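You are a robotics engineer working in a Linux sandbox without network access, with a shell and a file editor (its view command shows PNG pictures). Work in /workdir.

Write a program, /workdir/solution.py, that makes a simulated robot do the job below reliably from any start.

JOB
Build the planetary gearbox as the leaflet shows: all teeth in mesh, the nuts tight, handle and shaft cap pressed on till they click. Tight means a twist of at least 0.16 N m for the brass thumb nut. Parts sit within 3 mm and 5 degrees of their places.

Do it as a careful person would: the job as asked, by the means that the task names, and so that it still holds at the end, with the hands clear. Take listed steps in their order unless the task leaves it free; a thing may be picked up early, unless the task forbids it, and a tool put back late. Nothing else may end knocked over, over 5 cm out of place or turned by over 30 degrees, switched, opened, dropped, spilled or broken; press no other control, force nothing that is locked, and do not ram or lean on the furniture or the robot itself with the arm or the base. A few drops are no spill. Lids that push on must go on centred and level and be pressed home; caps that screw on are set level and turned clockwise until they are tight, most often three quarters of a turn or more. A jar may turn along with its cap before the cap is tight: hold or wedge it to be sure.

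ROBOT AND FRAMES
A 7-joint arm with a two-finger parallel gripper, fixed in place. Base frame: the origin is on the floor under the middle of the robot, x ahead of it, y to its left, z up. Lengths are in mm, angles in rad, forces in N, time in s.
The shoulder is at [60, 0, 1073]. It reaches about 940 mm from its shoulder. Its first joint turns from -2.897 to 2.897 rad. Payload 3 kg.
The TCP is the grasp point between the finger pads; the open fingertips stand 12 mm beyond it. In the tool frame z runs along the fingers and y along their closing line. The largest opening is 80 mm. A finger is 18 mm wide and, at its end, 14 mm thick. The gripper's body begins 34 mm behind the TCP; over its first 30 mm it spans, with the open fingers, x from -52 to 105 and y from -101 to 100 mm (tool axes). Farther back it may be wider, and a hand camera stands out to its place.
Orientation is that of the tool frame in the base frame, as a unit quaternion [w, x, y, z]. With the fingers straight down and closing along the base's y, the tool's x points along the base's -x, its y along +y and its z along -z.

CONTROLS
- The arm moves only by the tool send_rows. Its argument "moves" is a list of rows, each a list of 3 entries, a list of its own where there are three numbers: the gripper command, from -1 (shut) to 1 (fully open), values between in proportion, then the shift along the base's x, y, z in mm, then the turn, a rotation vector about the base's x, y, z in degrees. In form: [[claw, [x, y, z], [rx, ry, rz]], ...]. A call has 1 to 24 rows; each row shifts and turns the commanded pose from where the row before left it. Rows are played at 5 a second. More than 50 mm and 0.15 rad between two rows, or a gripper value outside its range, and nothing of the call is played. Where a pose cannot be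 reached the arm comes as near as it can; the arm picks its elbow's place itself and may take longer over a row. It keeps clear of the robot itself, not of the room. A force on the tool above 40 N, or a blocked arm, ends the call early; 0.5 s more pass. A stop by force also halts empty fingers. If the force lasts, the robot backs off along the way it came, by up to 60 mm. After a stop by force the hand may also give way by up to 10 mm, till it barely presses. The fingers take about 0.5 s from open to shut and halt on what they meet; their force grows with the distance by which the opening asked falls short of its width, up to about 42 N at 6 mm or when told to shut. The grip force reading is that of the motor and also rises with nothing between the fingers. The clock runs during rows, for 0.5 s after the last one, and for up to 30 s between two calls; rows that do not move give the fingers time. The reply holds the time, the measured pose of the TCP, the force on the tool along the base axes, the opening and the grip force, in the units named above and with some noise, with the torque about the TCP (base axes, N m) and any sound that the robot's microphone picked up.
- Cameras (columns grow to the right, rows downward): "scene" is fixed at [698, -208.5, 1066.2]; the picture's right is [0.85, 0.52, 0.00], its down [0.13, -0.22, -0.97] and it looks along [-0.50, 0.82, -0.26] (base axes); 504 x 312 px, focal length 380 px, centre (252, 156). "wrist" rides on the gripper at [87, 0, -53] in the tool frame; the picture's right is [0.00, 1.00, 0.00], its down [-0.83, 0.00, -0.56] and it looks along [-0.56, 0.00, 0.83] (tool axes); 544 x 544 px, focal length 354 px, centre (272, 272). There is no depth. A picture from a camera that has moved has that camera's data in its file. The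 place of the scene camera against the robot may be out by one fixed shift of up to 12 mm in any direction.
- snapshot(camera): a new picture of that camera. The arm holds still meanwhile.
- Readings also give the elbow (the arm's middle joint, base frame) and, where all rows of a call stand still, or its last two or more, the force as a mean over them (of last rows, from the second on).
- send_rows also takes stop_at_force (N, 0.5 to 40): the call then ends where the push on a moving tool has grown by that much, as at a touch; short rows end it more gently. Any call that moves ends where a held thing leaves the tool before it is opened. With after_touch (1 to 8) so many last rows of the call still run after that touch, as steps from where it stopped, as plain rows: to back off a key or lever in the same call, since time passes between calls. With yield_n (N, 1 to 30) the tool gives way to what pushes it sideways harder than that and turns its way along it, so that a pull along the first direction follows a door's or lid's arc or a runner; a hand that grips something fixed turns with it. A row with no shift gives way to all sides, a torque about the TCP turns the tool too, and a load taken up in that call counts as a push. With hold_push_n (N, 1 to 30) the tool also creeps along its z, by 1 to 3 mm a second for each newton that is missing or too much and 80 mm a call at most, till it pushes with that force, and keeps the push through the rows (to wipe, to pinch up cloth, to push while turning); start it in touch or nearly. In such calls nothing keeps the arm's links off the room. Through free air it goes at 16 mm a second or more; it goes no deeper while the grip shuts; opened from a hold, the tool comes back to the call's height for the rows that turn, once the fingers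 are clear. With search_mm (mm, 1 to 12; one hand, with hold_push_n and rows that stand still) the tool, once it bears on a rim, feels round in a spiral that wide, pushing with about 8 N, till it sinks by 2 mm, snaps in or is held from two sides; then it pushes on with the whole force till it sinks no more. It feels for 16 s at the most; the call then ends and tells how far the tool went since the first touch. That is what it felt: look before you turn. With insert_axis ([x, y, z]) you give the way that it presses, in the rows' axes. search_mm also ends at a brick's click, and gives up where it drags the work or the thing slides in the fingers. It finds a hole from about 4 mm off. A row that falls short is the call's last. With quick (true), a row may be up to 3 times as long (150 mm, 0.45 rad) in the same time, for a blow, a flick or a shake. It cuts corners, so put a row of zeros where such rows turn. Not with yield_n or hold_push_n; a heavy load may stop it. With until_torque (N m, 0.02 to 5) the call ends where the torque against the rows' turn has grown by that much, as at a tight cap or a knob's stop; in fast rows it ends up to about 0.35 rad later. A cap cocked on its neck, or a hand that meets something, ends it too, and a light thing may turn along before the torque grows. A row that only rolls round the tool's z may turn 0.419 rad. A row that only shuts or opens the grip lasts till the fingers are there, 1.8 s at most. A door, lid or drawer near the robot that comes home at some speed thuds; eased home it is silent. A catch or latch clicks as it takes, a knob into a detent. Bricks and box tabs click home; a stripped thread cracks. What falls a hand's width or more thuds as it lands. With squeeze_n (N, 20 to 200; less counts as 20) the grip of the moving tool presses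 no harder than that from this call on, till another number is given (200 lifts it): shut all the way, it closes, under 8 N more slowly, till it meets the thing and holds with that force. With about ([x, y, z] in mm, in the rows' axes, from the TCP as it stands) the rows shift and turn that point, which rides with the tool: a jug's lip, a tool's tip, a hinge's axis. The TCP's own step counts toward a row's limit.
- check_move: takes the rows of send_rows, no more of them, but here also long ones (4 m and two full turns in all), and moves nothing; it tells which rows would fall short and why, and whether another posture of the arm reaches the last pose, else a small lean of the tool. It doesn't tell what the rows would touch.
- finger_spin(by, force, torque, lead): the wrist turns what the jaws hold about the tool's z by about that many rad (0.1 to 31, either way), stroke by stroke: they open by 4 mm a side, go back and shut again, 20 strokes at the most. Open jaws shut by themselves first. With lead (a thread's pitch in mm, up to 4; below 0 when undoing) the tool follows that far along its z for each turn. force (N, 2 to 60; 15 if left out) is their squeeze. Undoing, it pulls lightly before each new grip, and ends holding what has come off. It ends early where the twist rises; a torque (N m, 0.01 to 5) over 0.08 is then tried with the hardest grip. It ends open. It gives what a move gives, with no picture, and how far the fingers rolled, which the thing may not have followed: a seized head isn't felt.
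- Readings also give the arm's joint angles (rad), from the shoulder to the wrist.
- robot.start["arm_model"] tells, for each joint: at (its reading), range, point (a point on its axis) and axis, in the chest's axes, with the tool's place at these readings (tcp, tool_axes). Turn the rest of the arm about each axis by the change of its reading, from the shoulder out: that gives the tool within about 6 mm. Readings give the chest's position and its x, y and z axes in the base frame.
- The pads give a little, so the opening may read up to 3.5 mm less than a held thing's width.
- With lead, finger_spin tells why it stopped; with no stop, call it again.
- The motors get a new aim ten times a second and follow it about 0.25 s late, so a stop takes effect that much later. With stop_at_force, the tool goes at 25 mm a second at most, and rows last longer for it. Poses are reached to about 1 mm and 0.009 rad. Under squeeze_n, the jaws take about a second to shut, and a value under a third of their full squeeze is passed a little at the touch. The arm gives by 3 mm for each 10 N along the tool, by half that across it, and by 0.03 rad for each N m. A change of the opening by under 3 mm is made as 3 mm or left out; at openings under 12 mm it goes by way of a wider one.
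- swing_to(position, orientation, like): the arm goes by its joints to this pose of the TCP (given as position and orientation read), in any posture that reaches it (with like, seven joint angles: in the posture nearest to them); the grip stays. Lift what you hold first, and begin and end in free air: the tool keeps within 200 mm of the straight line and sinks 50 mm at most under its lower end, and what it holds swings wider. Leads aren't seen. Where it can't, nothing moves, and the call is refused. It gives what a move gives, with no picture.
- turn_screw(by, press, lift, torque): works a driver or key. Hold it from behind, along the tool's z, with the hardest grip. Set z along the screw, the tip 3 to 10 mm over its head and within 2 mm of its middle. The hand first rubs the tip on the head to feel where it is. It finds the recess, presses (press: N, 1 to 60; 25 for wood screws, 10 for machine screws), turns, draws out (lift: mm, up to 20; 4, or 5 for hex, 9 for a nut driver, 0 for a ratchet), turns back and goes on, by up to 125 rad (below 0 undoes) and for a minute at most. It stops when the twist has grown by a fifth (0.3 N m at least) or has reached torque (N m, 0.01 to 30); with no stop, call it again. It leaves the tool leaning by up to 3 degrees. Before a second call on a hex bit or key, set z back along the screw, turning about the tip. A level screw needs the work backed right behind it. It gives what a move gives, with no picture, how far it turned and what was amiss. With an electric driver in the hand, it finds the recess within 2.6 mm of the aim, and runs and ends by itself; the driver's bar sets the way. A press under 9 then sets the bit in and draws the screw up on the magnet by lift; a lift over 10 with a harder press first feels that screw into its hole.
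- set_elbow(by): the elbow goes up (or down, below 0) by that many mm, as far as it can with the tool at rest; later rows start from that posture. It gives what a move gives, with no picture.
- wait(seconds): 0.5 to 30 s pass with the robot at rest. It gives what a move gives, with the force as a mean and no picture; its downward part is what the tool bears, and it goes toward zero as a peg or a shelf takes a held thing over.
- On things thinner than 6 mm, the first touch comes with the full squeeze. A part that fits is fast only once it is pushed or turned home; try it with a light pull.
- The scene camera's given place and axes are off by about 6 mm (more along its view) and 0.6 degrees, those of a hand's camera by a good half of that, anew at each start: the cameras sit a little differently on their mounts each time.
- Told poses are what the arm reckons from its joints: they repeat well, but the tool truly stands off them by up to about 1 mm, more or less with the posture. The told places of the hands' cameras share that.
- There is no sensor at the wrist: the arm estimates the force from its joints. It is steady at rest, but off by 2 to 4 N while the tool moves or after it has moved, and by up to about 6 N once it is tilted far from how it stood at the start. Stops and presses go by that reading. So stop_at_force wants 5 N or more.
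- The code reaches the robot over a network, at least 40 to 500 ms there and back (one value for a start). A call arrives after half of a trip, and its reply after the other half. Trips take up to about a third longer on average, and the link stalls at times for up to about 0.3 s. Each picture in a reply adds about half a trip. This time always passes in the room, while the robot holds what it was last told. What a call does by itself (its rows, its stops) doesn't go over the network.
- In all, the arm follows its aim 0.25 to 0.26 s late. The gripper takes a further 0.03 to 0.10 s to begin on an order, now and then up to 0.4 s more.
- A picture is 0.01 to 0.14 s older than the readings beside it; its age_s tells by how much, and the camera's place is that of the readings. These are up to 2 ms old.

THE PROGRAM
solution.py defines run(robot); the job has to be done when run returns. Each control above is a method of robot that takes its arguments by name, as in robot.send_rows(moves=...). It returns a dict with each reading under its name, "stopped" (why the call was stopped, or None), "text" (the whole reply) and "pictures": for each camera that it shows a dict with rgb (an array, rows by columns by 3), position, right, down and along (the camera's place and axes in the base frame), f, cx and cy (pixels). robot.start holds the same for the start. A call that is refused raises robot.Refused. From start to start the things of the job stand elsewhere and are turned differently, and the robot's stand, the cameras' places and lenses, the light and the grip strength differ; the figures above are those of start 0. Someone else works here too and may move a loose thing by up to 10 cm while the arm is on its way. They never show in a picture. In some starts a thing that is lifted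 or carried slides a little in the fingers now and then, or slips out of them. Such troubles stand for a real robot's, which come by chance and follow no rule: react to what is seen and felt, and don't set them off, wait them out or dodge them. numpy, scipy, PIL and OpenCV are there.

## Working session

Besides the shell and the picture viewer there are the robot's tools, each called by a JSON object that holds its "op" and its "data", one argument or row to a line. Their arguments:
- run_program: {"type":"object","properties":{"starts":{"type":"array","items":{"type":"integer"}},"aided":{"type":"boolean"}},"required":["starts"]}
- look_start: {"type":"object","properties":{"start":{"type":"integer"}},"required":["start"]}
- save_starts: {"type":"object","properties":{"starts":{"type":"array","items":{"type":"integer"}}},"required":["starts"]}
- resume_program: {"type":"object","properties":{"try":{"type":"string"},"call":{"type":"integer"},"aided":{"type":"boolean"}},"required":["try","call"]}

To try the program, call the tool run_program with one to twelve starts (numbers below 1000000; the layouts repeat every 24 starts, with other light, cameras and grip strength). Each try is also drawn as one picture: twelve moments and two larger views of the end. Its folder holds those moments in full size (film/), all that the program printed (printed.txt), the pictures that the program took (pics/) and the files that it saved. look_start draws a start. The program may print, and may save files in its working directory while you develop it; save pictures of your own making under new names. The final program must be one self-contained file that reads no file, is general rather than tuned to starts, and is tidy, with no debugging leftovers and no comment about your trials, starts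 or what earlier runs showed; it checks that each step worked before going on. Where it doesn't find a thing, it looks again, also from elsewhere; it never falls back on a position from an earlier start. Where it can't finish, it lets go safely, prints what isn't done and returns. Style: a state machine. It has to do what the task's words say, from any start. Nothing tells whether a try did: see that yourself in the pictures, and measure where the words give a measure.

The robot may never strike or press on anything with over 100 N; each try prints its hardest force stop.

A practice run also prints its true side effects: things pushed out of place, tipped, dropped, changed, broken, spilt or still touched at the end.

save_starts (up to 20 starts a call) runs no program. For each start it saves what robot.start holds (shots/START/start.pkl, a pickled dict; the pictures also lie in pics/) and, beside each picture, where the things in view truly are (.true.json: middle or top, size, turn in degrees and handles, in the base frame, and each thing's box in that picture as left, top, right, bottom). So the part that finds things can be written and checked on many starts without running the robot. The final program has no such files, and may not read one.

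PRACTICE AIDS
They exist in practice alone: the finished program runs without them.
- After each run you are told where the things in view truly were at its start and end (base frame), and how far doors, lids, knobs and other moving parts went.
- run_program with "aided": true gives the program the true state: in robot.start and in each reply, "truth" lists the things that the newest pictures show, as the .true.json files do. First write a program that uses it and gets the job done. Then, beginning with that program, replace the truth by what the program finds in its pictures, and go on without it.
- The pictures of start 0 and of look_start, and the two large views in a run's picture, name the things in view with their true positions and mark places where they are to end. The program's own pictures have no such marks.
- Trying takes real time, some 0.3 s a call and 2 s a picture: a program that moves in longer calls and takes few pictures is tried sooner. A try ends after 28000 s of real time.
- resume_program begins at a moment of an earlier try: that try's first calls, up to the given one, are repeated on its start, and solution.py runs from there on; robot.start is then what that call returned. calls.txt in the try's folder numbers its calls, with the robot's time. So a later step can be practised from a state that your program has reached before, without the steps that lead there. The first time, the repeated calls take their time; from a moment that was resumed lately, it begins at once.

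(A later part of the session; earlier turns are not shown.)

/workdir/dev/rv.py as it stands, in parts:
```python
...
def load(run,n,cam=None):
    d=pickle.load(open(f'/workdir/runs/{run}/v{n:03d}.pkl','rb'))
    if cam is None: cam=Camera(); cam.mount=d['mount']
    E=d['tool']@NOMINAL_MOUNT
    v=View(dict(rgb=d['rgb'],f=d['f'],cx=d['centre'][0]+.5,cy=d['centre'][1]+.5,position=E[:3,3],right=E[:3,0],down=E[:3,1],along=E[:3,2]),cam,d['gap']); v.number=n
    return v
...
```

```bash
cd /workdir; cat dev/m5_arm.py dev/m6_plan.py
```

```text
# ----------------------------------------------------------------------------------------------
# The arm.
# ----------------------------------------------------------------------------------------------

FINGERS_DOWN = np.diag([-1.0, 1.0, -1.0, 1.0])
FINGERTIP = 12.0


def hand(position, yaw, lean=0.0):
    """A pose of the tool whose camera looks toward yaw, with the fingers leant that way."""
    return shift(position) @ turn("z", yaw) @ turn("y", -lean) @ FINGERS_DOWN


class Arm:
    """Moves the tool between poses and keeps the newest readings."""

    def __init__(self, robot):
        self.robot, self.camera = robot, Camera()
        self.shoulder = np.add(robot.start["chest position"], robot.start["arm_model"]["point"][0])
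        self._read(robot.start)
        self.aim, self.opening, self.sounds = self.pose, 80.0, ""

    def _read(self, reply):
        self.reply, self.pose = reply, shift(reply["position"])
        self.pose[:3, :3] = Rotation.from_quat(np.roll(reply["orientation"], -1)).as_matrix()
        self.gap = reply["finger_gap"]

    def call(self, control, **arguments):
        """Uses a control that leaves the tool where it sees fit."""
        self._read(getattr(self.robot, control)(**arguments))
        note(control, {k: v for k, v in arguments.items() if k != "moves"}, brief(self.reply))  # dev
        self.sounds += " ".join(line for line in self.reply["text"].splitlines() if line.startswith("heard"))
        self.aim = self.pose
        return self.reply

    def look(self):
        return keep(View(self.robot.snapshot(camera="wrist")["pictures"]["wrist"], self.camera, self.gap))

    def play(self, poses, **options):
        """Sends the tool through the poses. Tells whether it came to the last one unhindered."""
        for first in range(0, len(poses), 24):
            chunk = poses[first:first + 24]
            steps = [difference(pose, before) for before, pose in zip([self.aim] + chunk, chunk)]
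            self.call("send_rows", moves=[[self.opening / 40 - 1, s[:3].tolist(), s[3:].tolist()] for s in steps], **options)
            error = difference(chunk[-1], self.pose)
            note("   miss", error.round(2))  # dev
            if self.reply["stopped"] or np.linalg.norm(error[:3]) > 8 or np.linalg.norm(error[3:]) > 3:
                return False
            self.aim = chunk[-1]
        return True

    def line(self, goal, stride=30.0, **options):
        """Goes straight to a near pose."""
        step = difference(goal, self.aim)
        count = int(max(np.linalg.norm(step[:3]) / stride, np.linalg.norm(step[3:]) / 6)) + 1
        return self.play([moved(self.aim, step * (k + 1) / count) for k in range(count)], **options)

    def trim(self, goal, stride=30.0, **options):
        """Like line, but makes up for the distance by which the tool now stands off its aim."""
        return self.line(moved(self.aim, difference(goal, self.pose)), stride, **options)

    def rise(self, height, stride=25.0, **options):
        return self.line(shift(0, 0, height) @ self.aim, stride, **options)

    def grip(self, opening):
        self.opening = float(np.clip(opening, 0, 80))
        return self.play([self.aim])

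    def push(self, force, seconds, direction):
        """Pushes with a steady force, giving way sideways. A push of a few newtons eases off after a hard one."""
        still = [[self.opening / 40 - 1, [0, 0, 0], [0, 0, 0]]] * round(5 * seconds)
        self.call("send_rows", moves=still, hold_push_n=force, yield_n=2, insert_axis=list(map(float, direction)))

    def feel(self, force, direction):
        """Feels round in a spiral for the hole or the pin, pushes on and eases off."""
        still = [[self.opening / 40 - 1, [0, 0, 0], [0, 0, 0]]] * 2
        self.call("send_rows", moves=still, hold_push_n=force, search_mm=3, insert_axis=list(map(float, direction)))
        self.push(4, 1.2, direction)

    def roll(self, pose, start, end, opening):
        """Sets the fingers, then rolls the tool at the wrist's full speed between two angles that count from a pose."""
        self.opening = opening
        return self.play([self.aim] + [pose @ turn("z", a) for a in np.linspace(start, end, int(abs(end - start) / 23.5) + 2)])

    def twist(self):
        """The torque on the resting tool against a clockwise turn, in N m."""
        aim, first = self.aim, self.reply["ft_torque"][2]
        second, self.aim = self.call("wait", seconds=0.5)["ft_torque"][2], aim
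        return (first + 2 * second) / 3

    def bearing(self, point):
        return bearing_of(point - self.shoulder)

    def range(self, point):
        return apart(point, self.shoulder)

    def around(self, distance, bearing, height):
        return np.r_[self.shoulder[:2], 0] + polar(distance, bearing, height)

    def posture(self, pose):
        """A pose as range, bearing, height, the wrist's roll and the tool's lean."""
        position = pose[:3, 3]
        local = turn("z", -self.bearing(position)) @ pose
        lean = swing(-UP, local[:3, 2])
        roll = yaw_of(nudge(np.r_[0, 0, 0, -lean]) @ local @ FINGERS_DOWN)
        return np.r_[self.range(position), self.bearing(position), position[2], 45 + wrap(roll - 45), lean[:2]]

    def pose_of(self, posture):
        return (shift(self.around(*posture[:3])) @ turn("z", posture[1]) @ nudge(np.r_[0, 0, 0, posture[4:], 0])
                @ hand(np.zeros(3), posture[3]))

    def slack(self, pose):
        """How many mm the arm has to spare at a pose, and how many degrees of the wrist's roll."""
        wrist = apply(pose, [0, 0, -207]) - self.shoulder
        along = wrist @ pose[:3, 2]
        across = np.linalg.norm(wrist - along * pose[:3, 2])
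        return 719 - np.hypot(along, across - 88), 164 - abs(self.posture(pose)[3] - 45)

    def within_reach(self, pose, spare=6):
        """The pose, drawn in toward the shoulder as far as the arm needs it."""
        inward = shift(polar(-2, self.bearing(pose[:3, 3])))
        while self.slack(pose)[0] < spare and self.range(pose[:3, 3]) > 400:
            pose = inward @ pose
        return pose

    def route(self, start, goal):
        """Poses that lead round the shoulder from one pose to another, close enough to be rows."""
        a, b = self.posture(start), self.posture(goal)
        change = np.abs(b - a)
        length = np.hypot(np.hypot(change[0], change[2]), np.radians(change[1]) * max(a[0], b[0]))
        angle = np.hypot(abs(b[1] + b[3] - a[1] - a[3]), np.linalg.norm(change[4:])) + 0.5 * change[1]
        count = int(max(length / 32, angle / 7.5)) + 1
        return [self.pose_of(a + (b - a) * k / count) for k in range(count + 1)]

    def follow(self, corners):
        """Goes through the poses, with more put in where they lie too far apart."""
        poses = []
        for a, b in zip([self.aim] + corners, corners):
            step = difference(b, a)
            count = int(np.ceil(max(np.linalg.norm(step[:3]) / 36, np.linalg.norm(step[3:]) / 8) - 0.001))
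            poses += [moved(a, step * (k + 1) / count) for k in range(count)]
        return self.play(poses)


# ----------------------------------------------------------------------------------------------
# The gearbox: the leaflet's steps, and where everything on the foot now stands.
# ----------------------------------------------------------------------------------------------

class Step:
    """A part's seat in the foot's frame. Entry is the height at which the part first meets what it goes onto.

    The seat lies at a radius and an angle from the axis, counted from the host part if it rides on one.
    The part's own turn is its phase, and ratio times the carrier's angle.
    """

    def __init__(self, name, height, entry, radius=0.0, angle=0.0, host=None, ratio=0, phase=0.0):
        self.kind, self.height, self.entry = KINDS[name], height, entry
        self.radius, self.angle, self.host, self.ratio, self.phase = radius, angle, host, ratio, phase

    @property
    def depth(self):
        return self.entry - self.height


class Gearbox:
    """The foot and the parts that are seated on it.

    The carrier is loose on the shaft. Its tip points to the side that is down and is as long as the tilt.
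    The crank is loose on the hexagon. Its wobble is the shift and the tilt by which it stands off its seat.
    """

    def __init__(self, foot=np.eye(4)):
        self.foot, self.table = foot, foot[2, 3]
        self.angle, self.tip, self.wobble, self.done = 60.0, np.zeros(3), np.zeros(5), 0
        self.carrier = Step("carrier", 20, 86, ratio=1)
        self.sun = Step("sun", 26, 86, ratio=4, phase=30)
        self.crank = Step("crank", 63.8, 76, ratio=4)
        self.steps = [
            Step("collar", 12, 86), self.carrier,
            *(Step("bearing", 26, 44, PIN_RADIUS, a, self.carrier) for a in THIRDS),
            Step("ring", 26, 73),
            *(Step("planet", 26, 44, PIN_RADIUS, a, self.carrier, -2, 15) for a in THIRDS),
            self.sun,
            *(Step("sleeve", 40, 73, POST_RADIUS, a) for a in THIRDS),
            Step("bridge", 54, 76),
            *(Step("nut", 62, 73, POST_RADIUS, a) for a in THIRDS),
            self.crank, Step("cap", 76.8, 86), Step("handle", 74, 87.5, CRANK_RADIUS, 0, self.crank)]

    @property
    def step(self):
        return self.steps[min(self.done, len(self.steps) - 1)]

    @property
    def seated(self):
        return self.steps[:self.done]

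    def seat(self, step, twist=0.0):
        host = step.host.phase + step.host.ratio * self.angle if step.host else 0
        base = self.rocked(self.tip) if self.carrier in (step, step.host) else self.foot
        if self.crank in (step, step.host):
            base = base @ shift(0, 0, 69) @ nudge(np.r_[self.wobble, 0]) @ shift(0, 0, -69)
        return base @ shift(polar(step.radius, step.angle + host, step.height)) @ turn("z", step.phase + step.ratio * self.angle + twist)

    def rocked(self, tip):
        """The foot's frame, rocked over the collar's edge as the carrier is at a tip."""
        pivot = 11 * tip / max(np.linalg.norm(tip), 1) + 24 * UP
        return self.foot @ shift(pivot) @ nudge(np.r_[0, 0, 0, np.cross(UP, tip)]) @ shift(-pivot)

    def motion(self, tip, turned=0.0):
        """What moves all that rides on the carrier when it takes another tip and turns."""
        return self.foot @ turn("z", turned) @ inverse(self.foot) @ self.rocked(tip) @ inverse(self.rocked(self.tip))

    def pressed_tip(self):
        """The carrier's tip while the next part is pushed on: under a bearing, its arm lies on the foot."""
        return polar(13.2, self.angle + self.step.angle) if self.step.kind.shape is BEARING else self.tip

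    def twists(self):
        """The turns at which the next part fits its seat, each with a cost where it differs from the leaflet's picture."""
        step = self.step
        if step is self.carrier:
            return [(twist, 25 * (twist % 120 > 0)) for twist in range(0, 360, 30)]
        if step is self.sun:
            return [(twist, 3 * (twist % 60 > 0)) for twist in range(0, 360, 30)]
        if step is self.crank:
            step.phase = self.sun.phase
            return [(twist, 0.15 * abs(self.crank_offset(twist))) for twist in range(0, 360, 60)]
        return [(twist, 0) for twist in range(0, 360, step.kind.period or 15)]

    def crank_offset(self, twist=0.0):
        """The angle from the nearest arm of the bridge to the crank's pin."""
        return wrap(self.crank.phase + self.crank.ratio * self.angle + twist, 120)

    def bodies(self):
        return [(FOOT, self.foot)] + [(step.kind.shape, self.seat(step)) for step in self.seated]

    def add(self, pose):
        """Notes that the next part is seated, at this pose."""
        step = self.step
        twist = yaw_of(inverse(self.seat(step)) @ pose)
        if step is self.carrier:
            self.angle += wrap(twist, 120)
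        elif step.ratio:
            step.phase += twist
        if step is self.sun:
            self.tip = 0 * UP
        self.done += 1

    def reopen(self, step):
        """Makes a step that was taken for done the next one again."""
        self.steps.remove(step)
        self.done -= 1
        self.steps.insert(self.done, step)

    @property
    def state(self):
        return self.foot, self.angle, self.tip, self.wobble, [(step, step.phase) for step in self.steps]

    @state.setter
    def state(self, state):
        self.foot, self.angle, self.tip, self.wobble, phases = state
        for step, phase in phases:
            step.phase = phase

    def measure(self, views, others=()):
        """Fits the foot and what turns on it to the views, searching wider if need be. Tells whether they were found."""
        before = self.state
        if np.linalg.norm(self.tip) > 2:
            self._take_best([(self.angle + a, size * unit(self.tip), self.crank.phase) for a in (-3, 0, 3) for size in range(0, 15, 2)],
                            (CARRIER,), views, others)
        fits = [(self._fit(views, others), self.state)]
        if fits[0][0] < 0.44:
            self.state = before
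            self._find_turns(views, others)
            fits.append((self._fit(views, others) - 0.02, self.state))
        share, state = max(fits, key=lambda item: item[0])
        self.state = state if share > 0.3 else before
        return share > 0.3

    def recount(self, views, begun):
        """Makes sure which of the carrier's pins are the ones that bear their part already."""
        step = self.step
        taken = [other.angle for other in self.steps[:self.done + begun] if other.kind is step.kind]
        if step.host is self.carrier and 0 < len(taken) < 3:
            others = [body for body in self.bodies() if body[0] is not step.kind.shape]
            pins = {other.angle: evidence(step.kind.shape, self.seat(other), views, others) for other in self.steps if other.kind is step.kind}
            note("PINS", taken, {a: round(v) for a, v in pins.items()})  # dev
            self.angle += wrap(max(THIRDS, key=lambda third: sum(pins[(a + third) % 360] for a in taken) - 25 * (third > 0)))

    def measure_hexagon(self, views):
        """Finds the turn of the sun from its hexagon alone."""
        others = [body for body in self.bodies() if body[0] is not SUN]
        pose, _ = best_of(HEXAGON, [self.seat(self.sun, a) for a in range(-30, 30, 3)], grid(0.5, 0.5), views, others)
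        pose, share = fit(HEXAGON, pose, views, [0.3, 0.3, 0.3, 0.1, 0.1, 3], others, 3)
        note("HEXAGON", difference(pose, self.seat(self.sun)), share); mark(views[-1], "hex", others + [(HEXAGON, pose)])  # dev
        if share > 0.27:
            self.sun.phase += yaw_of(inverse(self.seat(self.sun)) @ pose)

    def _fit(self, views, others):
        """Gives the share of the turning parts' edges that was found. Once the sun is in, the gears only hide things."""
        closed = self.sun in self.seated
        shown = [step for step in self.seated if not closed or not (step.ratio or step.host) or step is self.crank]
        gears = [step for step in shown if step.ratio and step is not self.carrier]
        others = [*others, *((step.kind.shape, self.seat(step)) for step in self.seated if step not in shown)]
        foot, angle, tip, wobble = shift(0, 0, self.table - self.foot[2, 3]) @ self.foot, self.angle, self.tip, 0.7 * self.wobble
        phases, cranked = [step.phase for step in gears], self.crank in shown

        def bodies(value):
            self.foot, self.angle, self.tip = moved(foot, value[:6]), angle + value[6], tip + np.r_[value[7:9], 0]
            self.wobble = wobble + value[-5:] * cranked
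            for step, phase, change in zip(gears, phases, value[9:]):
                step.phase = phase + change
            return [(FOOT, self.foot)] + [(step.kind.shape, self.seat(step)) for step in shown]
        sigma = ([1.5, 1.5, 0.15, 0.02, 0.02, 0.7] + ([0.001] * 3 if closed else [2, 1, 1]) + [3] * len(gears)
                 + [0.4, 0.4, 0.7, 1.5, 1.5] * cranked)
        value, shares, counts = fit_bodies(bodies, sigma, views, others, 6, 350)
        turning = [k + 1 for k, step in enumerate(shown) if step.ratio and counts[k + 1] > 60]
        bodies(value)
        note("BOX", value.round(2), shares.round(2), "angle", round(self.angle, 1), "tip", self.tip)  # dev
        return min(shares[0], np.average(shares[turning], weights=counts[turning]) if turning else 1)

    def _find_turns(self, views, others):
        """Looks over a wider range for the foot's place, the carrier's turn and tip and the crank's turn."""
        turns = [self.foot @ turn("z", a) for a in range(-6, 7, 2)]
        self.foot, _ = best_of(FOOT, turns, grid(8, 1), views, [*self.bodies()[1:], *others])
        if self.carrier in self.seated and self.sun not in self.seated:
            tips = [polar(size, a) for size in (3.5, 7.5) for a in range(0, 360, 30)]
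            self._take_best([(self.angle + a, 0 * UP, self.crank.phase) for a in range(-60, 60, 2)]
                            + [(self.angle + a, tip, self.crank.phase) for a in (-4, 0, 4) for tip in tips], (CARRIER, PLANET), views, others)
        if self.crank in self.seated:
            self._take_best([(self.angle, self.tip, self.crank.phase + a) for a in range(-180, 180, 3)], (CRANK,), views, others)

    def _take_best(self, turns, shapes, views, others):
        """Takes that carrier's angle, tip and crank's phase of those offered at which the shapes show best."""
        def score(offer):
            self.angle, self.tip, self.crank.phase = offer
            bodies = self.bodies()
            return sum(scan(shape, [pose], grid(0.6, 0.6), views, [*bodies[:k], *bodies[k + 1:], *others])
                       for k, (shape, pose) in enumerate(bodies) if shape in shapes).max()
        score(max(turns, key=score))


# ----------------------------------------------------------------------------------------------
# Room for the hand.
# ----------------------------------------------------------------------------------------------

BODY_BOXES = np.array([
    [(-20, -101, -48), (20, 101, -32)], [(-32, -101, -140), (32, 101, -48)], [(-53, -30, -140), (-30, 30, -41)],
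    [(70, -18, -140), (110, 18, -36)], [(0, -18, -140), (70, 18, -62)], [(-60, -60, -300), (60, 60, -140)]], float)


def finger_boxes(opening):
    """The fingers as boxes in the tool frame, each from its low corner to its high one."""
    half, boxes = opening / 2, []
    for width, thickness, z0, z1 in ((9, 14, -6, FINGERTIP), (10.5, 22, -18, -6), (10.5, 32, -34, -18)):
        boxes += [[(-width, half, z0), (width, half + thickness, z1)], [(-width, -half - thickness, z0), (width, -half, z1)]]
    return np.array(boxes, float)


def hand_boxes(opening):
    return np.vstack([BODY_BOXES, finger_boxes(opening)])


def box_round(shape, pose):
    points = apply(pose, shape.cloud)
    return np.array([[points.min(0), points.max(0)]])


def underside(tool, boxes):
    """The height of the boxes' lowest corner."""
    return float(tool[2, 3] + np.minimum(boxes[:, 0] * tool[2, :3], boxes[:, 1] * tool[2, :3]).sum(1).min())


def overlap(tool, boxes, points, margin):
    """How far the tool has to rise for its boxes, widened by a margin, to stand above all the points."""
    points = points[(points[:, 2] > underside(tool, boxes) - 25) & (np.abs(points[:, :2] - tool[:2, 3]).max(1) < 280)]
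    local, up = apply(inverse(tool), points), tool[2, :3] + 1e-9
    worst = -25.0
    for low, high in boxes:
        a, b = (low - [margin, margin, 0] - local) / up, (high + [margin, margin, 0] - local) / up
        enter, leave = np.minimum(a, b).max(1), np.maximum(a, b).min(1)
        worst = max(worst, np.max(-enter[enter < leave], initial=worst))
    return float(worst)


def cloud(bodies):
    return np.vstack([np.zeros((0, 3))] + [apply(pose, shape.cloud) for shape, pose in bodies])


def grasps(kind, pose, spare=()):
    """Poses of the tool that hold a part, each with the part's width there."""
    for (point, yaw, width), lean in itertools.product([*kind.grips, *spare], (0, 8, -8, 15, -15, 22, -22, -30)):
        tool = pose @ shift(0, 0, 9 * abs(np.sin(np.radians(lean)))) @ hand(point, yaw, lean) @ shift(0, 0, -FINGERTIP)
        if tool[2, 2] < -0.8 and abs(tool[2, 1]) < 0.35:
            yield tool, width
    if kind.period <= 60 and tilt_of(pose) > 25:
        yield from lying_grasps(kind.shape, pose)


def lying_grasps(shape, pose):
    """Grasps on a round part that lies on its side or its head: across its axis, or else by its two ends."""
    heading, ways = bearing_of(pose[:3, 2]), []
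    for height in shape.top * np.array([0.5, 0.65]):
        band = shape.cloud[np.abs(shape.cloud[:, 2] - height) < 11]
        headings = range(0, 360, 20) if tilt_of(pose) > 165 else (heading, heading + 180)
        ways += [(height, yaw, 2 * np.hypot(band[:, 0], band[:, 1]).max()) for yaw in headings]
    if abs(tilt_of(pose) - 90) < 12:
        ways += [(shape.top / 2, heading + side, shape.top) for side in (90, -90)]
    for (height, yaw, width), lean in itertools.product(ways, (-49, -44, -38, -25, -12, 0, 15, 23)):
        point = apply(pose, [0, 0, height])
        tool = hand(point, yaw, lean) @ shift(0, 0, -4)
        tool = shift(0, 0, max(0, lowest(shape, pose) + 1.5 - underside(tool, finger_boxes(20)))) @ tool
        x, _, z = apply(inverse(tool), point)
        if abs(x) < 7.5 and z < 10.5:
            yield tool, width


def edge_grasps(kind, pose):
    """More grasps, also with the part near an edge of the pads, for where room is short."""
    for (tool, width), (across, back) in itertools.product(grasps(kind, pose, kind.spare), ((0, 0), (4.5, 0), (-4.5, 0), (0, -3))):
        tool = tool @ shift(across, 0, back)
        if underside(tool, finger_boxes(20)) > lowest(kind.shape, pose) - 0.5:
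            yield tool, width
```

```bash
cd /workdir; cat dev/build.py dev/devhead.py dev/lg.py dev/ed.py; cat dev/x9.py
```

```text
"""build.py [extra.py ...] -> /workdir/solution.py (dev build);  build.py final -> clean build"""
import glob,sys,re
final=sys.argv[1:]==['final']
src=''.join(open(f).read() for f in sorted(glob.glob('/workdir/dev/m[0-9]*_*.py')))
if final:
    src=''.join(l for l in src.splitlines(True) if not l.rstrip().endswith('# dev'))
    src=re.sub(r'return keep\((.*)\)\n',r'return \1\n',src)
elif sys.argv[1:2]==['resume']:
    src+='\n'+open('/workdir/dev/devhead.py').read()+f'''
def run(robot):
    job,first=restore(_Counted(robot),{sys.argv[2]!r},{int(sys.argv[3])}); job.first=first
    experiment(job)
def experiment(job): job.run()
'''+''.join('\n'+open(f).read() for f in sys.argv[4:])
else:
    src+='\n'+open('/workdir/dev/devhead.py').read()+''.join('\n'+open(f).read() for f in sys.argv[1:])
compile(src,'solution.py','exec')
open('/workdir/solution.py','w').write(src); print(len(src.splitlines()),'lines')
import pickle as _pickle
_LOG=[None]; VIEWS=[]
np.set_printoptions(precision=2,suppress=True,linewidth=200)
def note(*a):
    if _LOG[0] is None: _LOG[0]=open('log.txt','a')
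    print(*a,file=_LOG[0],flush=True)
def brief(r):
    skip=('clock','position','orientation','force','ft_torque','finger_gap','gripper_force','joint angles','elbow','chest','joints allow')
    extra=[l for l in r['text'].split('\n') if not l.startswith(skip) and l.strip()]
    return 't%.1f p%s F%s T%s gap%.1f q7 %.2f %s'%(r['clock'],r['position'],r['force'],r['ft_torque'],r['finger_gap'],r['joint angles'][6],' | '.join(extra)[:600])
def keep(view):
    view.number=len(VIEWS); VIEWS.append(0)
    _pickle.dump(dict(rgb=view.rgb.astype(np.uint8),tool=view.tool,gap=view.gap,f=view.focal,centre=view.centre,mount=view.camera.mount),open('v%03d.pkl'%view.number,'wb'))
    note('VIEW',view.number)
    return view
def mark(view,tag,bodies):
    _pickle.dump((view.number,view.camera.mount,[([k for k,v in globals().items() if v is s and k.isupper()][0],p) for s,p in bodies]),open('m%03d_%s.pkl'%(view.number,tag),'wb'))
CALLS=[0]
class _Counted:
    def __init__(s,robot): s._r=robot; s.start=robot.start; s.Refused=robot.Refused
    def __getattr__(s,name):
        f=getattr(s._r,name)
        def g(**k):
            r=f(**k); CALLS[0]+=1; return r
        return g
def _named():
    d={'S'+k:v for k,v in globals().items() if isinstance(v,Shape) and k.isupper()}; d.update({'K'+k:v for k,v in KINDS.items()}); return d
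def checkpoint(job,state):
    ids={id(v):k for k,v in _named().items()}; ids[id(job.robot)]='robot'
    if job.room is not None and not getattr(job.room,'_saved',0):
        _pickle.dump(job.room.__dict__,open('room.pkl','wb')); job.room._saved=1
    if job.room is not None: ids[id(job.room)]='room'
    classes={id(v):'C'+k for k,v in globals().items() if isinstance(v,type)}
    class P(_pickle.Pickler):
        def persistent_id(s,o): return ids.get(id(o)) or (classes.get(id(o)) if isinstance(o,type) and o.__module__==Job.__module__ else None)
    reply=job.arm.reply; job.arm.reply={k:v for k,v in reply.items() if k not in('pictures','truth')}
    try: P(open('c%04d_%s.pkl'%(CALLS[0],state.__name__),'wb')).dump(({k:v for k,v in job.__dict__.items() if not callable(v) or k=='robot'},state.__name__,len(VIEWS)))
    except Exception as e: note('no checkpoint',e)
    job.arm.reply=reply
def restore(robot,run,call,state=None):
    import glob
    names=_named(); names['robot']=robot
    room=Surroundings.__new__(Surroundings); room.__dict__=_pickle.load(open(f'/workdir/runs/{run}/room.pkl','rb')); room._saved=0; names['room']=room
    class U(_pickle.Unpickler):
        def persistent_load(s,k): return globals()[k[1:]] if k[0]=='C' else names[k]
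    import os
    f=sorted(glob.glob(f'/workdir/runs/{run}/c{call:04d}_{state or "*"}.pkl'),key=os.path.getmtime)[0]
    d,name,views=U(open(f,'rb')).load()
    job=Job.__new__(Job)
    try: Job.__init__(job,type('R',(),{'start':dict(d['arm'].reply,arm_model={'point':[[60,0,0]]})})())
    except Exception as e: pass
    job.__dict__.update(d); CALLS[0]=call; VIEWS[:]=[0]*views
    return job,getattr(job,name,None)
def run(robot):
    Job(_Counted(robot)).run()
"""lg.py RUN [from_call to_call] : compact log. Without a range: one line per part attempt."""
import sys,re
L=open(f'/workdir/runs/{sys.argv[1]}/log.txt').read().split('\n')
if len(sys.argv)==2:
    out='';last=None
    for l in L:
        if l.startswith('====='):
            w=l.split()
            if w[1]=='choose' or last is None: out+=f'\n{w[-1]:>4} t{float(w[3]):.0f} {w[2]}:'
            else: out+=' '+w[1][:5]
            last=w[1]
        elif l.startswith('SETBACK'): out+=' <'+l[8:30]+'>'
        elif l.startswith('DROPPED'): out+=' !DROP'
        elif 'thud' in l: out+=' (thud)'
        elif 'out of reach' in l: out+=' (reach)'
    print(out)
else:
    a,b=int(sys.argv[2]),int(sys.argv[3]); on=False; full='-v' in sys.argv
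    for l in L:
        if l.startswith('====='): on=a<=int(l.split()[-1])<b
        if not on or l.startswith('   miss'): continue
        if l.startswith('send_rows'):
            if not full and 'hold_push' not in l and re.search(r'q7 \S+ *(mean force.*)?$',l): continue
            l=re.sub(r"'insert_axis': \[.*?\]|'yield_n': 2, |mean force: \[.*?\]|send_rows | T\[.*?\]",'',l)
        print(re.sub(r' +',' ',re.sub(r'(\.\d\d)\d+',r'\1',l.replace('np.float64','')))[:230])
def edit(path,*pairs):
    path='/workdir/dev/'+path; s=open(path).read()
    for old,new in pairs:
        if isinstance(old,tuple):
            assert s.count(old[0])==1,(path,old[0],s.count(old[0]))
            a=s.index(old[0]); b=s.index(old[1],a+1) if old[1] else len(s); s=s[:a]+new+s[b:]
        else:
            assert s.count(old)==1,(path,old,s.count(old)); s=s.replace(old,new)
    open(path,'w').write(s)
import os as _os, time as _time, random as _random
NAMES=dict(collar='collar',carrier='carrier',bearing='ball bearing',ring='ring gear',planet='planet gear',sun='sun gear',sleeve='sleeve',bridge='bridge',nut='nut',crank='crank',cap='cap',handle='handle')
def truth(job,tag):
    name=job.box.step.kind.name; out=[]
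    for cam in ('scene',):
        for t in job.robot.snapshot(camera=cam).get("truth") or []:
            if name in t['name'] and 'stand' not in t['name'] and not(name=='crank' and 'handle' in t['name']): out.append((t.get('centre'),t.get('tilt')))
    note("TRUTH",tag,name,out)
class Drops(Job):
    """pick, drop on the way, recover until it is held in a way that fits, put back"""
    todo=None
    def run(self):
        self.rng=_random.Random(int(_os.getcwd().split('start')[-1]))
        return Job.run(self)
    def choose(self):
        b=self.box
        if self.todo is None:
            self.all={s.kind.name:s for s in b.steps[::-1]}
            self.todo=list(TODO); self.rng.shuffle(self.todo); return self.next_one
        b.crank.phase=-240; self.hexagon_seen=True; self.carrier_turn=lambda:0; self.freeing_turn=lambda p:0
        return Job.choose(self)
    def next_one(self):
        note("REAL",_time.time(),_time.process_time())
        while self.todo and not any(p.kind.name==self.todo[-1] for p in self.loose): self.todo.pop()
        if not self.todo: self.todo=False; return self.withdraw
        self.box.steps=[self.all[self.todo.pop()]]; self.dropped=False
        self.setbacks=self.blocked=self.misses=0; self.started=False; self.part=None
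        return self.choose
    def carry(self):
        arm=self.arm; step=self.box.step
        if self.dropped or not self.placing(self.held,self.width):
            place=self.placing(self.held,self.width)
            if not place: return self.set_down
            truth(self,"recovered"); note("RESULT ok",step.kind.name,"setbacks",self.setbacks)
            self.set_down(); return self.next_one
        self.dropped=True
        place=self.placing(self.held,self.width)
        goal=shift(0,0,94-step.height)@self.box.seat(step,place[1])@inverse(self.held)
        if self.rng.random()<0.55 and step.kind.period<=60: goal=goal@turn('y',self.rng.choice((-25,40)))
        follow=arm.follow; plan=[]
        arm.follow=lambda c:plan.extend(c) or True
        self.travel(goal); del arm.follow
        poses=[]; play=arm.play; arm.play=lambda p:poses.extend(p); arm.follow(plan); del arm.play
        ok=[k for k,p in enumerate(poses) if apart(p,self.box.foot)>self.rng.choice((70,100,100,120)) and k>=2] or [2]
        k=self.rng.choice(ok[len(ok)//3:]); poses=poses[:k+2][:24]
        steps=[difference(p,q) for q,p in zip([arm.aim]+poses,poses)]
        arm.call("send_rows",moves=[[-1 if i<k else 0.3,s[:3].tolist(),s[3:].tolist()] for i,s in enumerate(steps)]); arm.opening=52
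        arm.call("wait",seconds=2); note("TESTDROP",step.kind.name,"from foot",round(apart(arm.pose,self.box.foot))); truth(self,"dropped")
        raise Dropped
    def withdraw(self):
        if self.todo is False or self.todo is None: return Job.withdraw(self)
        truth(self,"stuck"); note("RESULT STUCK",self.box.step.kind.name); Job.withdraw(self); self.held=None
        if self.part in self.loose: self.lost=self.part; self.part.kind=type('K',(),dict(name='lost',shape=self.part.kind.shape))()
        return self.next_one
TODO=['nut']*4+['planet']*3+['sleeve']*2+['bearing']*2+['sun','cap','cap','handle','collar','carrier','crank','ring','bridge']
class Timed(Job):
    def choose(self):
        note("REAL",_time.time(),_time.process_time()); return Job.choose(self)
def run(robot):
    (Drops if int(_os.getcwd().split('start')[-1])>=24 else Timed)(_Counted(robot)).run()
```

```bash
cd /workdir; for s in 51 33 53; do echo "== $s"; python dev/lg.py 025_start$s; done; ls runs/025_start51 | head -20; cat runs/025_start51/printed.txt | head
```

```text
== 51

   0 t0 None: surve
  34 t45 collar: appro take carry align lower relea retre check
  55 t101 carrier: appro take carry align lower relea retre check
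  74 t131 bearing: steer <the carrier does not s>
  84 t147 bearing: appro take carry align align start press retre check
 123 t214 bearing: steer <the carrier does not s>
 132 t226 bearing: appro take carry align align start press retre check
 172 t292 bearing: steer <the carrier does not s>
 181 t303 bearing: appro take carry align align start press retre check
 221 t366 ring: steer <the carrier does not s>
 230 t377 ring: appro take carry align lower back_ <it does not go onto it> align lower relea retre check
 259 t420 planet: appro take carry align align lower relea retre check
 286 t458 planet: appro take carry align align lower relea retre check
 306 t490 planet: appro take carry align align lower relea retre check
 327 t524 sun: appro take carry align lower relea retre check
 347 t555 sleeve: appro take carry align <its seat keeps moving> align lower back_ <it does not go onto it> align lower relea retre check
 376 t604 sleeve: appro take carry align lower relea retre check
 394 t633 sleeve: appro take carry align lower relea retre check
 415 t662 bridge: appro take carry align lower relea retre check
 432 t687 nut: appro take carry align align lower spin tight retre check
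 491 t802 nut: appro take carry align align lower spin tight retre check
 556 t921 nut: appro take carry align align lower spin tight retre check
 601 t1018 crank: sight
 605 t1026 crank: appro take carry align lower relea retre check
 622 t1053 cap: tell_
 624 t1057 cap: appro take carry align align start press retre check
 656 t1106 handle: steer <the crank does not sta>
 665 t1116 handle: tell_
 667 t1121 handle: appro take carry align align start press retre check
 701 t1173 False: inspe withd repor
== 33

   0 t0 None: surve
  34 t49 collar: appro take carry align lower relea retre check
  53 t110 carrier: appro take carry align lower relea retre check
  73 t143 bearing: appro take carry align align start press retre check
 113 t214 bearing: appro take carry align align start press retre check
 151 t283 bearing: appro take carry align align start press retre check
 189 t348 ring: appro take carry align lower back_ <it does not go onto it> align lower back_ <it does not go onto it> align lower relea retre check
 228 t408 planet: appro take carry align align lower relea retre check
 251 t451 planet: appro take carry align align lower relea retre check
 271 t487 planet: appro take carry align align lower relea retre check
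 294 t526 sun: appro take carry align lower relea retre check
 314 t567 sleeve: appro take carry align <its seat keeps moving> align lower relea retre check
 338 t617 sleeve: appro searc <it cannot be found>
 346 t634 sleeve: make_ searc <it cannot be found>
 352 t649 sleeve: appro take carry align lower relea retre check
 373 t684 sleeve: appro take carry align <its seat keeps moving> align <its seat keeps moving> align lower relea retre check
 398 t722 bridge: appro take carry align lower relea retre check
 416 t752 nut: appro take carry align align lower spin tight retre check
 466 t861 nut: appro take carry align align lower spin tight retre check
 512 t968 nut: appro take carry align align lower spin tight retre check
 552 t1063 crank: sight
 556 t1071 crank: appro take carry (thud) !DROP searc <it cannot be found>
 571 t1098 crank: appro take carry align lower relea retre check
 589 t1128 cap: tell_
 591 t1134 cap: appro take carry align align start press retre check
 625 t1186 handle: steer <the crank does not sta>
 634 t1198 handle: tell_
 639 t1230 handle: appro take carry set_d <it cannot be held in a>
 652 t1272 handle: appro take carry align align start press retre check
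 685 t1324 False: inspe withd repor
== 53

   0 t0 None: surve
  34 t46 collar: appro take carry align lower relea retre check
  54 t103 carrier: appro take carry align lower relea retre check
  71 t132 bearing: appro take carry align align start press retre check
 112 t204 bearing: appro take carry align align start press retre check
 150 t271 bearing: appro take carry align align start press retre check
 188 t333 ring: appro take carry align lower relea retre check
 206 t364 planet: appro take carry align align lower relea retre check
 229 t395 planet: appro take carry align align lower relea retre check
 249 t428 planet: appro take carry align align lower relea retre check
 269 t462 sun: appro take carry align lower relea retre check
 286 t490 sleeve: appro take carry align lower relea retre check
 304 t522 sleeve: appro take carry align lower relea retre check
 322 t551 sleeve: appro take carry align lower relea retre check
 343 t581 bridge: appro take carry !DROP searc <it cannot be found>
 358 t601 bridge: appro take carry align lower relea retre check
 376 t628 nut: appro take carry align align lower spin tight retre check
 455 t760 nut: appro take carry align align lower spin tight retre check
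 500 t858 nut: appro take carry align align lower spin tight retre check
 553 t964 crank: sight
 557 t972 crank: appro take carry align lower back_ <it does not go onto it> align <its seat keeps moving> align lower relea retre check
 614 t1052 cap: tell_
 616 t1056 cap: appro take carry align align start press retre check
 647 t1105 handle: tell_
 651 t1137 handle: appro take carry set_d <it cannot be held in a>
 665 t1185 handle: appro take carry align align start press retre check
 700 t1237 False: inspe withd repor
c0000_find_foot.pkl
c0002_survey.pkl
c0034_approach.pkl
c0034_choose.pkl
c0041_take.pkl
c0043_carry.pkl
c0044_align.pkl
c0049_lower.pkl
c0051_release.pkl
c0052_retreat.pkl
c0054_check.pkl
c0055_approach.pkl
c0055_choose.pkl
c0061_take.pkl
c0063_carry.pkl
c0064_align.pkl
c0068_lower.pkl
c0070_release.pkl
c0071_retreat.pkl
c0073_check.pkl
All parts of the gearbox are fitted.
```

```bash
cd /workdir; cat dev/m3_parts.py; grep -h TWIST runs/025_start*/log.txt | cut -c1-200
```

```text
# ----------------------------------------------------------------------------------------------
# The parts, each in its own frame: z from its underside, x along its first arm, lug or tooth.
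# ----------------------------------------------------------------------------------------------

THIRDS = (0, 120, 240)
POST_RADIUS, PIN_RADIUS, CRANK_RADIUS = 74.0, 36.0, 40.0
TEETH = toothed(12, [(13.1, 1.6), (17, 1.8), (20.85, 0.5)])


def rod(diameter, bottom, top, centre=(0, 0)):
    return circle(diameter, centre), bottom, top


def rods(diameter, bottom, top, radius):
    return [rod(diameter, bottom, top, polar(radius, angle)) for angle in THIRDS]


def spokes(length, bottom, top):
    return [(rotated(box(0, length, -7.9, 7.9), angle), bottom, top) for angle in THIRDS]


def hexagon(across, bottom, top):
    return rotated(circle(across / np.cos(np.pi / 6), corners=6), 30), bottom, top


FOOT = Shape([rod(175.6, 1.5, 12), rod(7.63, 12, 85.9), *rods(15.6, 12, 25.8, POST_RADIUS),
              *rods(7.63, 25.8, 60.4, POST_RADIUS), *rods(5.9, 60.4, 72.3, POST_RADIUS)], spacing=1.5)
COLLAR = Shape([rod(21.8, 0.2, 7.8)], [rod(8.7, 0.2, 7.8)], spacing=0.7)
CARRIER = Shape([rod(25.6, 0.2, 5.8), *spokes(43.8, 0.2, 5.8), *rods(7.65, 5.8, 23.3, PIN_RADIUS)], [rod(8.3, 0.2, 5.8)])
BEARING = Shape([rod(21.8, 0.1, 6.9)], [rod(8.5, 0.1, 6.9)], spacing=0.7,
                marks=[(circle(d), z, facing) for d in (11.2, 18.4) for z, facing in ((0.1, -1), (6.9, 1))])
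RING = Shape([rod(131.6, 0.15, 13.85), *rods(21.6, 0.15, 13.85, POST_RADIUS)],
             [(toothed(36, [(51.8, 3.9), (57, 2.0)], 5), 0.15, 13.85), *rods(9.8, 0.15, 13.85, POST_RADIUS)])
PLANET = Shape([(TEETH, 0.3, 11.8), rod(28.3, 0.3, 12.9), rod(19.55, 12.9, 23.3)],
               [rod(22.4, 0.3, 7), rod(9.8, 7, 23.3)], spacing=0.8)
SUN = Shape([(TEETH, 0.2, 12.4), rod(28.3, 0.2, 13.4), rod(20, 13.4, 37.2), hexagon(15, 37.2, 49.3)],
            [rod(8.4, 0.2, 49.3)], spacing=0.8)
HEXAGON = Shape([hexagon(15, 37.2, 49.3)], [rod(8.4, 37.2, 49.3)], spacing=0.6)
SLEEVE = Shape([rod(15.85, 0.1, 13.9)], [rod(8.35, 0.1, 13.9)], spacing=0.7)
BRIDGE = Shape([rod(37.5, 0.25, 7.75), *spokes(POST_RADIUS, 0.25, 7.75), *rods(21.7, 0.25, 7.75, POST_RADIUS)],
               [rod(22.5, 0.25, 7.75), *rods(9.8, 0.25, 7.75, POST_RADIUS)])
NUT = Shape([rod(15, 0.1, 2.8), rod(23.2, 2.8, 12.8)], [rod(6.6, 0.1, 12.8)], spacing=0.7)
CRANK = Shape([rod(26.9, 0.1, 10), (box(-34.7, 48.75, -7.9, 7.9), 0.1, 10), rod(28.2, 0.1, 14.5, (-34.7, 0)),
               rod(6.9, 10, 23.2, (CRANK_RADIUS, 0))], [hexagon(15.7, 0.1, 10)])
CAP = Shape([rod(17.65, 0.1, 12.3)], [rod(8, 0.1, 10)], spacing=0.7)
HANDLE = Shape([rod(17.5, 0.1, 21.8), rod(14.5, 21.8, 23.7)], [rod(7.5, 0.1, 14)], spacing=0.7)

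FINGER = Shape([(box(-9.3, 9.3, -0.3, 14.5), -6.5, 12.3)]
               + [(box(-10.5, 10.5, 7.5 + 2.2 * k, 16 + 2 * k), -9.5 - 3 * k, -6.5 - 3 * k) for k in range(12)], spacing=2)
FINGER_LINES = (((9.1, 1.5, 9.75), (9.1, 11.5, 9.75)), ((-9.1, 1.5, -5.15), (-9.1, 6.5, -5.15)),
                ((9.1, 9.38, 8.25), (9.1, 9.49, -3.65)), ((9.1, 14.15, 8.25), (9.1, 14.28, -3.65)))


def finger_places(gap):
    return [turn("z", side) @ shift(0, gap / 2, 0) for side in (0, 180)]


def finger_edges(gap):
    """Points on the fingers' edges that the hand camera sees, and their directions (tool frame)."""
    point = np.vstack([np.linspace(a, b, 16) for a, b in FINGER_LINES]) + [0, gap / 2, 0]
    tangent = np.vstack([np.tile(unit(np.subtract(b, a)), (16, 1)) for a, b in FINGER_LINES])
    return np.vstack([point, point * [1, -1, 1]]), np.vstack([tangent, tangent * [1, -1, 1]])


def ramp(value, low, high):
    return np.clip((value - low) / (high - low), 0, 1)


def tinted(hue, strength, width=13.0):
    """A paint: how well a picture's hue, saturation and brightness agree with a colour."""
    return lambda h, s, b: np.exp(-0.5 * (wrap(h - hue) / width) ** 4) * ramp(s, 0.45 * strength, strength)


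def grey(dark, dim, bright, glaring):
    return lambda h, s, b: ramp(s, 0.26, 0.12) * ramp(b, dark, dim) * ramp(b, glaring, bright)


def brass(h, s, b):
    """Polished brass is yellow, or white where it mirrors a lamp."""
    return np.maximum(tinted(-80, 0.7, 17)(h, s - 0.45 * ramp(s, 0.7, 0.4) * s, b), ramp(b, 0.9, 1.0))


def teeth(h, s, b):
    """The ring gear is as grey as the table, so it is told by the ripple of its teeth."""
    def blurred(image, sigma):
        return cv2.GaussianBlur(image.astype(np.float32), (0, 0), sigma)
    ripple = blurred(np.abs(blurred(np.clip(b, -2, 0.6), 1) - blurred(np.clip(b, -2, 0.6), 3)), 2)
    return ramp(ripple, 0.01, 0.09) * ramp(blurred(grey(-1.6, -0.6, 0.45, 0.9)(h, s, b), 3), 0.1, 0.4)


def round_grips(height, width):
    return [((0, 0, height), yaw, width) for yaw in range(0, 360, 15)]


def arm_grips(height, radii):
    return [(polar(r, a, height), a + side, 16) for r in radii for a in THIRDS for side in (0, 180)]


SIGHTS = np.array([polar(np.sqrt(1 - z * z), 137.5 * k, z) for k, z in enumerate(np.linspace(-0.995, 0.995, 200))])


class Kind:
    """A sort of part: how it looks, after what turn it looks the same, and where it can be held."""

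    def __init__(self, name, shape, paint, period=0, grips=(), count=1, reversible=False, painted=None, spare=(), blur=2.2):
        self.name, self.shape, self.paint, self.period = name, shape, paint, period
        self.grips, self.spare, self.count, self.reversible = grips, spare, count, reversible
        self.painted, self.blur = painted(shape.skin) if painted else 1.0, blur
        self.template = self._template()

    @functools.lru_cache(maxsize=None)
    def outlook(self, index):
        """As seen along one of the SIGHTS: points on the painted faces that show, and points just outside the contour."""
        shape, sight, chance = self.shape, SIGHTS[index], np.random.default_rng(0)

        def clear(points, weights, count, back):
            points = points[chance.choice(len(points), count, p=weights / weights.sum())]
            hidden = shape.meets(points - back * sight, np.tile(sight, (count, 1)))
            return np.resize(points[~hidden] if not hidden.all() else points, (80, 3))
        facing = (np.maximum(shape.outward @ sight, 0) + 1e-6) * self.painted
        contour = (shape.first @ sight) * (shape.second @ sight) <= 0
        across = np.cross(shape.tangent, sight)[contour]
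        outside = unit(across) * np.sign(np.sum(across * (shape.first + shape.second)[contour], 1))[:, None]
        return np.array([clear(shape.skin + 0.4 * shape.outward, facing, 110, 0),
                         clear(shape.point[contour] + self.blur * outside, np.linalg.norm(across, axis=1), 160, 2 * shape.reach)], np.float32)

    def _template(self):
        """The part from above, averaged over all turns and less its mean, on a 2 mm grid."""
        line = np.arange(-int(self.shape.radius / 2) - 4, int(self.shape.radius / 2) + 5) * 2.0
        radius = np.hypot(*np.meshgrid(line, line))
        rings = np.arange(0, line[-1] + 1)
        points = np.array([[polar(r, a, self.shape.bottom + 3) for a in range(0, 360, 3)] for r in rings])
        cover = np.interp(radius, rings, self.shape.contains(points).mean(1))
        inside = (radius <= line[-1]) & (radius >= line[-1] - 20 if self.shape is FOOT else True)
        template = (cover - cover[inside].mean()) * inside
        return (template / np.sum(template * cover)).astype(np.float32)


KINDS = {kind.name: kind for kind in (
    Kind("carrier", CARRIER, tinted(-83, 0.85), 120, arm_grips(1, (29,)), painted=lambda p: p[:, 2] < 6),
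    Kind("crank", CRANK, tinted(-5, 0.6), 360, [((0, 0, 1.5), yaw, 27) for yaw in (0, 180)], spare=[
        *(((25, 0, 1.5), yaw, 16) for yaw in (0, 180)), *(((-34.7, 0, 4), yaw, 28) for yaw in (0, 180))]),
    Kind("bridge", BRIDGE, tinted(130, 0.4, 16), 120, arm_grips(0.5, (31, 50)), reversible=True),
    Kind("ring", RING, teeth, 120, reversible=True, painted=lambda p: np.hypot(p[:, 0], p[:, 1]) < 57.5, blur=7, grips=[
        (polar(58.6, a + b, 2), a + b + side, 14.5) for a in THIRDS for b in range(25, 100, 10) for side in (90, -90)]),
    Kind("planet", PLANET, tinted(-45, 0.65), 30, round_grips(14.5, 20), 3),
    Kind("sun", SUN, tinted(180, 0.45, 16), 60, round_grips(26, 20)),
    Kind("collar", COLLAR, tinted(60, 0.4, 18), 0, round_grips(1.5, 22), reversible=True),
    Kind("cap", CAP, tinted(-146, 0.55), 0, round_grips(3, 18)),
    Kind("nut", NUT, brass, 0, round_grips(3.5, 24), 3),
    Kind("bearing", BEARING, tinted(-8, 0.45, 16), 0, round_grips(0, 22), 3, True,
         lambda p: np.abs(np.hypot(p[:, 0], p[:, 1]) - 7.4) < 1.4),
    Kind("sleeve", SLEEVE, grey(-0.9, 0.45, 2, 3), 0, round_grips(3, 16), 3, True),
    Kind("handle", HANDLE, grey(-9, -8, -0.9, -0.4), 0, round_grips(9, 18)))}
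BASE = Kind("foot", FOOT, lambda h, s, b: ramp(b, 0.8, -2.2), 120)
CLOTH = tinted(180, 0.3, 25)


def wood(h, s, b):
    return tinted(-60, 0.26, 16)(h, s, b) * ramp(s, 0.6, 0.48)
TWIST True [ 0.05  0.22  0.19  0.19  0.07  0.05  0.01 -0.17 -0.07 -0.04  0.07  0.1 ]
TWIST False [0.11 0.24 0.3  0.23 0.17 0.18 0.19 0.11 0.09 0.13 0.11 0.17 0.22 0.2  0.26 0.17 0.15 0.25 0.12 0.07]
TWIST True [0.06 0.1  0.1  0.03 0.1  0.13 0.26 0.27 0.24 0.27 0.19 0.08 0.08 0.04 0.09 0.08 0.01 0.04 0.17 0.31]
TWIST True [ 0.09 -0.03  0.16  0.05  0.36]
TWIST True [0.02 0.08 0.38]
TWIST True [-0.24  0.09]
TWIST True [-0.02  0.04 -0.07 -0.28 -0.1   0.05]
TWIST True [0.13 0.16 0.3  0.38 0.5 ]
TWIST True [ 0.18  0.29  0.27  0.25  0.3   0.26  0.33  0.27  0.26  0.11  0.14  0.17 -0.04  0.08  0.12  0.36]
TWIST True [0.   0.15 0.31]
TWIST True [-0.22 -0.23 -0.18 -0.03  0.06]
TWIST True [-0.05  0.1  -0.13 -0.17 -0.12  0.06 -0.05  0.06  0.18]
TWIST True [ 0.07  0.07  0.18  0.26  0.08  0.18  0.1  -0.01  0.02  0.02 -0.19 -0.08 -0.19  0.02  0.02  0.17]
TWIST True [0.03 0.06 0.15 0.03 0.17 0.28 0.34]
TWIST True [-0.11 -0.02 -0.14 -0.05  0.13]
TWIST True [0.03 0.31]
TWIST True [-0.09 -0.02  0.18]
TWIST True [-0.05 -0.15 -0.09 -0.02  0.16]
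TWIST True [-0.09 -0.   -0.16 -0.2  -0.11  0.05  0.2 ]
TWIST True [ 0.05  0.25  0.03  0.02  0.    0.15  0.14  0.2   0.25  0.24  0.11  0.06 -0.    0.03  0.18  0.11  0.09  0.13  0.26]
TWIST True [-0.03 -0.07  0.01  0.06  0.15  0.27]
TWIST True [-0.02 -0.01  0.06  0.24]
TWIST True [0.08 0.25 0.23 0.19 0.26 0.08 0.03 0.2  0.29 0.32]
TWIST True [-0.04  0.12  0.04  0.1  -0.03  0.07  0.09  0.02  0.02  0.05  0.04  0.19  0.24]
TWIST True [ 0.06 -0.12  0.12  0.07  0.21]
TWIST True [-0.09  0.    0.1   0.08 -0.08 -0.06 -0.13 -0.    0.11  0.16]
TWIST True [ 0.08  0.16  0.05  0.19  0.11  0.06  0.02  0.06 -0.01  0.09  0.01  0.15  0.22  0.3 ]
TWIST True [-0.06 -0.15 -0.13  0.16]
TWIST True [ 0.04  0.18  0.21 -0.05 -0.06  0.06  0.12 -0.01  0.04  0.17  0.19  0.07  0.05  0.07 -0.03  0.01  0.1   0.07  0.13  0.28]
TWIST True [0.05 0.14 0.31]
TWIST True [-0.17 -0.01 -0.06 -0.07 -0.09  0.08  0.18]
```

```bash
cd /workdir; python dev/lg.py 025_start50 | tail -18; sed -n 1,6p runs/025_start50/calls.txt | cut -c1-200; wc -l runs/025_start50/calls.txt; ls runs/025_start50 | grep -E 'spin|tighten'; ls runs/025_start50 | grep -v pkl; nproc; free -g
```

```text
 375 t798 bridge: appro take carry align lower relea retre check
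 394 t830 nut: appro take carry !DROP searc <it cannot be found>
 410 t863 nut: appro take carry !DROP searc <it cannot be found>
 426 t898 nut: appro take carry !DROP searc <it cannot be found>
 442 t950 nut: appro take carry align align lower spin tight retre check
 499 t1106 nut: appro <it keeps moving>
 501 t1140 nut: appro take carry align align lower spin tight retre check
 565 t1294 nut: appro take carry set_d <it cannot be held in a>
 578 t1340 nut: appro take carry align align lower spin tight retre check
 627 t1457 crank: sight
 631 t1467 crank: appro take carry align lower relea retre check
 648 t1499 cap: tell_
 650 t1505 cap: appro take carry align align start press retre check
 684 t1568 handle: steer <the crank does not sta>
 693 t1582 handle: tell_
 698 t1605 handle: appro take carry set_d <it cannot be held in a>
 711 t1642 handle: appro take carry align align start press retre check
 742 t1702 False: inspe withd repor
1 3.9 s send_rows
2 4.4 s snapshot
3 10.6 s send_rows
4 11.1 s snapshot
5 14.5 s send_rows
6 15.0 s snapshot
747 runs/025_start50/calls.txt
c0458_spin.pkl
c0474_tighten.pkl
c0518_spin.pkl
c0534_tighten.pkl
c0596_spin.pkl
c0612_tighten.pkl
calls.txt
film
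film.png
log.txt
pics
printed.txt
solution.py
2
               total        used        free      shared  buff/cache   available
Mem:               3           0           3           0           0           3
Swap:              0           0           0
```

```bash
cd /workdir; cat dev/tw.py; cat dev/x8.py | head -60; python - <<'E'
import json,glob
f=glob.glob('shots/0/pics/*.true.json')[0]
d=json.load(open(f))
for t in (d if isinstance(d,list) else d.get('things',d)):
    if 'nut' in str(t)[:60]: print(t)
E
```

```text
import sys,re
for run in sys.argv[1:]:
    L=open(f'/workdir/runs/{run}/log.txt').read().split('\n'); st=None; row=[]
    for l in L:
        if l.startswith('====='):
            if row: print(' ',st,' '.join(row)); row=[]
            st=l.split()[1]
            if st=='lower' and 'nut' in l: print(run,l)
        m=re.search(r'p\[.*?, .*?, (.*?)\] F.*T\[.*?, .*?, (.*?)\] gap(\S+)',l)
        if m and st=='spin' and float(m[3])<30: row.append(f'{float(m[2]):.2f}/{m[3]}/z{m[1][1:]}')
        if m and st=='tighten':
            if l.startswith('wait'): row.append(f'{prev:.0f},{100*float(m[2]):.0f}/{m[3][1:]}')
            prev=100*float(m[2])
import time as _time
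def nuts(job,tag):
    r=job.robot.snapshot(camera="scene")
    p=job.arm.pose[:3,3]
    for t in r.get("truth") or []:
        if 'nut' in str(t) : 
            m=t.get('middle') or t.get('top')
            if m is None or np.hypot(m[0]-p[0],m[1]-p[1])<20: note("TRUTH",tag,t)
def twist(job,tag,n=3):
    T=[job.robot.wait(seconds=0.5)["ft_torque"][2] for _ in range(n)]
    note("TWIST",tag,round(float(np.mean(T)),3),T,"q7",job.arm.reply["joint angles"][6],"gap",job.arm.gap,job.arm.reply["gripper_force"])
class Trial(Job):
    def detect(self,kind,*a,**k):
        return Job.detect(self,kind,*a,**k)
    def choose(self):
        note("REAL",_time.time(),_time.process_time())
        b=self.box
        b.steps=[s for s in b.steps if s.kind.shape is NUT]
        if b.done==len(b.steps): return self.withdraw
        return Job.choose(self)
    def check(self):
        return self.finish(self.box.seat(self.box.step))
    def spin(self):
        nuts(self,"before spin")
        return Job.spin(self)
    def tighten(self):
        arm=self.arm
        note("REAL",_time.time()); nuts(self,"after spin")
        for _ in range(4):
            reply = arm.call("finger_spin", by=25, force=15, torque=(0.25,0.4,0.25)[self.box.done], lead=PITCH)
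            nuts(self,"after finger_spin")
            if reply["stopped"] or self.left() < -5: break
        arm.opening=arm.gap
        note("REAL",_time.time())
        r=arm.posture(arm.pose)[3]
        if r<20: arm.roll(arm.aim,0,r-20,arm.opening)
        twist(self,"open"); arm.grip(0); twist(self,"shut"); nuts(self,"shut")
        for a in (1,1,2,2,4,5,10,15,20,30):
            arm.play([arm.aim@turn("z",a*k/4) for k in (1,2,3,4)]); twist(self,"by %d"%a); nuts(self,"by %d"%a)
        arm.grip(self.width+10); twist(self,"open"); nuts(self,"open")
        return self.retreat
def run(robot):
    Trial(_Counted(robot)).run()
{'name': 'brass thumb nut', 'centre': [328.0, 392.0, 754.0], 'size': [24.0, 24.0, 13.0], 'yaw': 154.0, 'tilt': 0, 'foot_top_z': [748.0, 761.0], 'box': [233, 339, 250, 355]}
{'name': 'brass thumb nut', 'centre': [467.0, 211.0, 754.0], 'size': [24.0, 24.0, 13.0], 'yaw': 121.0, 'tilt': 0, 'foot_top_z': [748.0, 761.0], 'box': [130, 397, 146, 411]}
```

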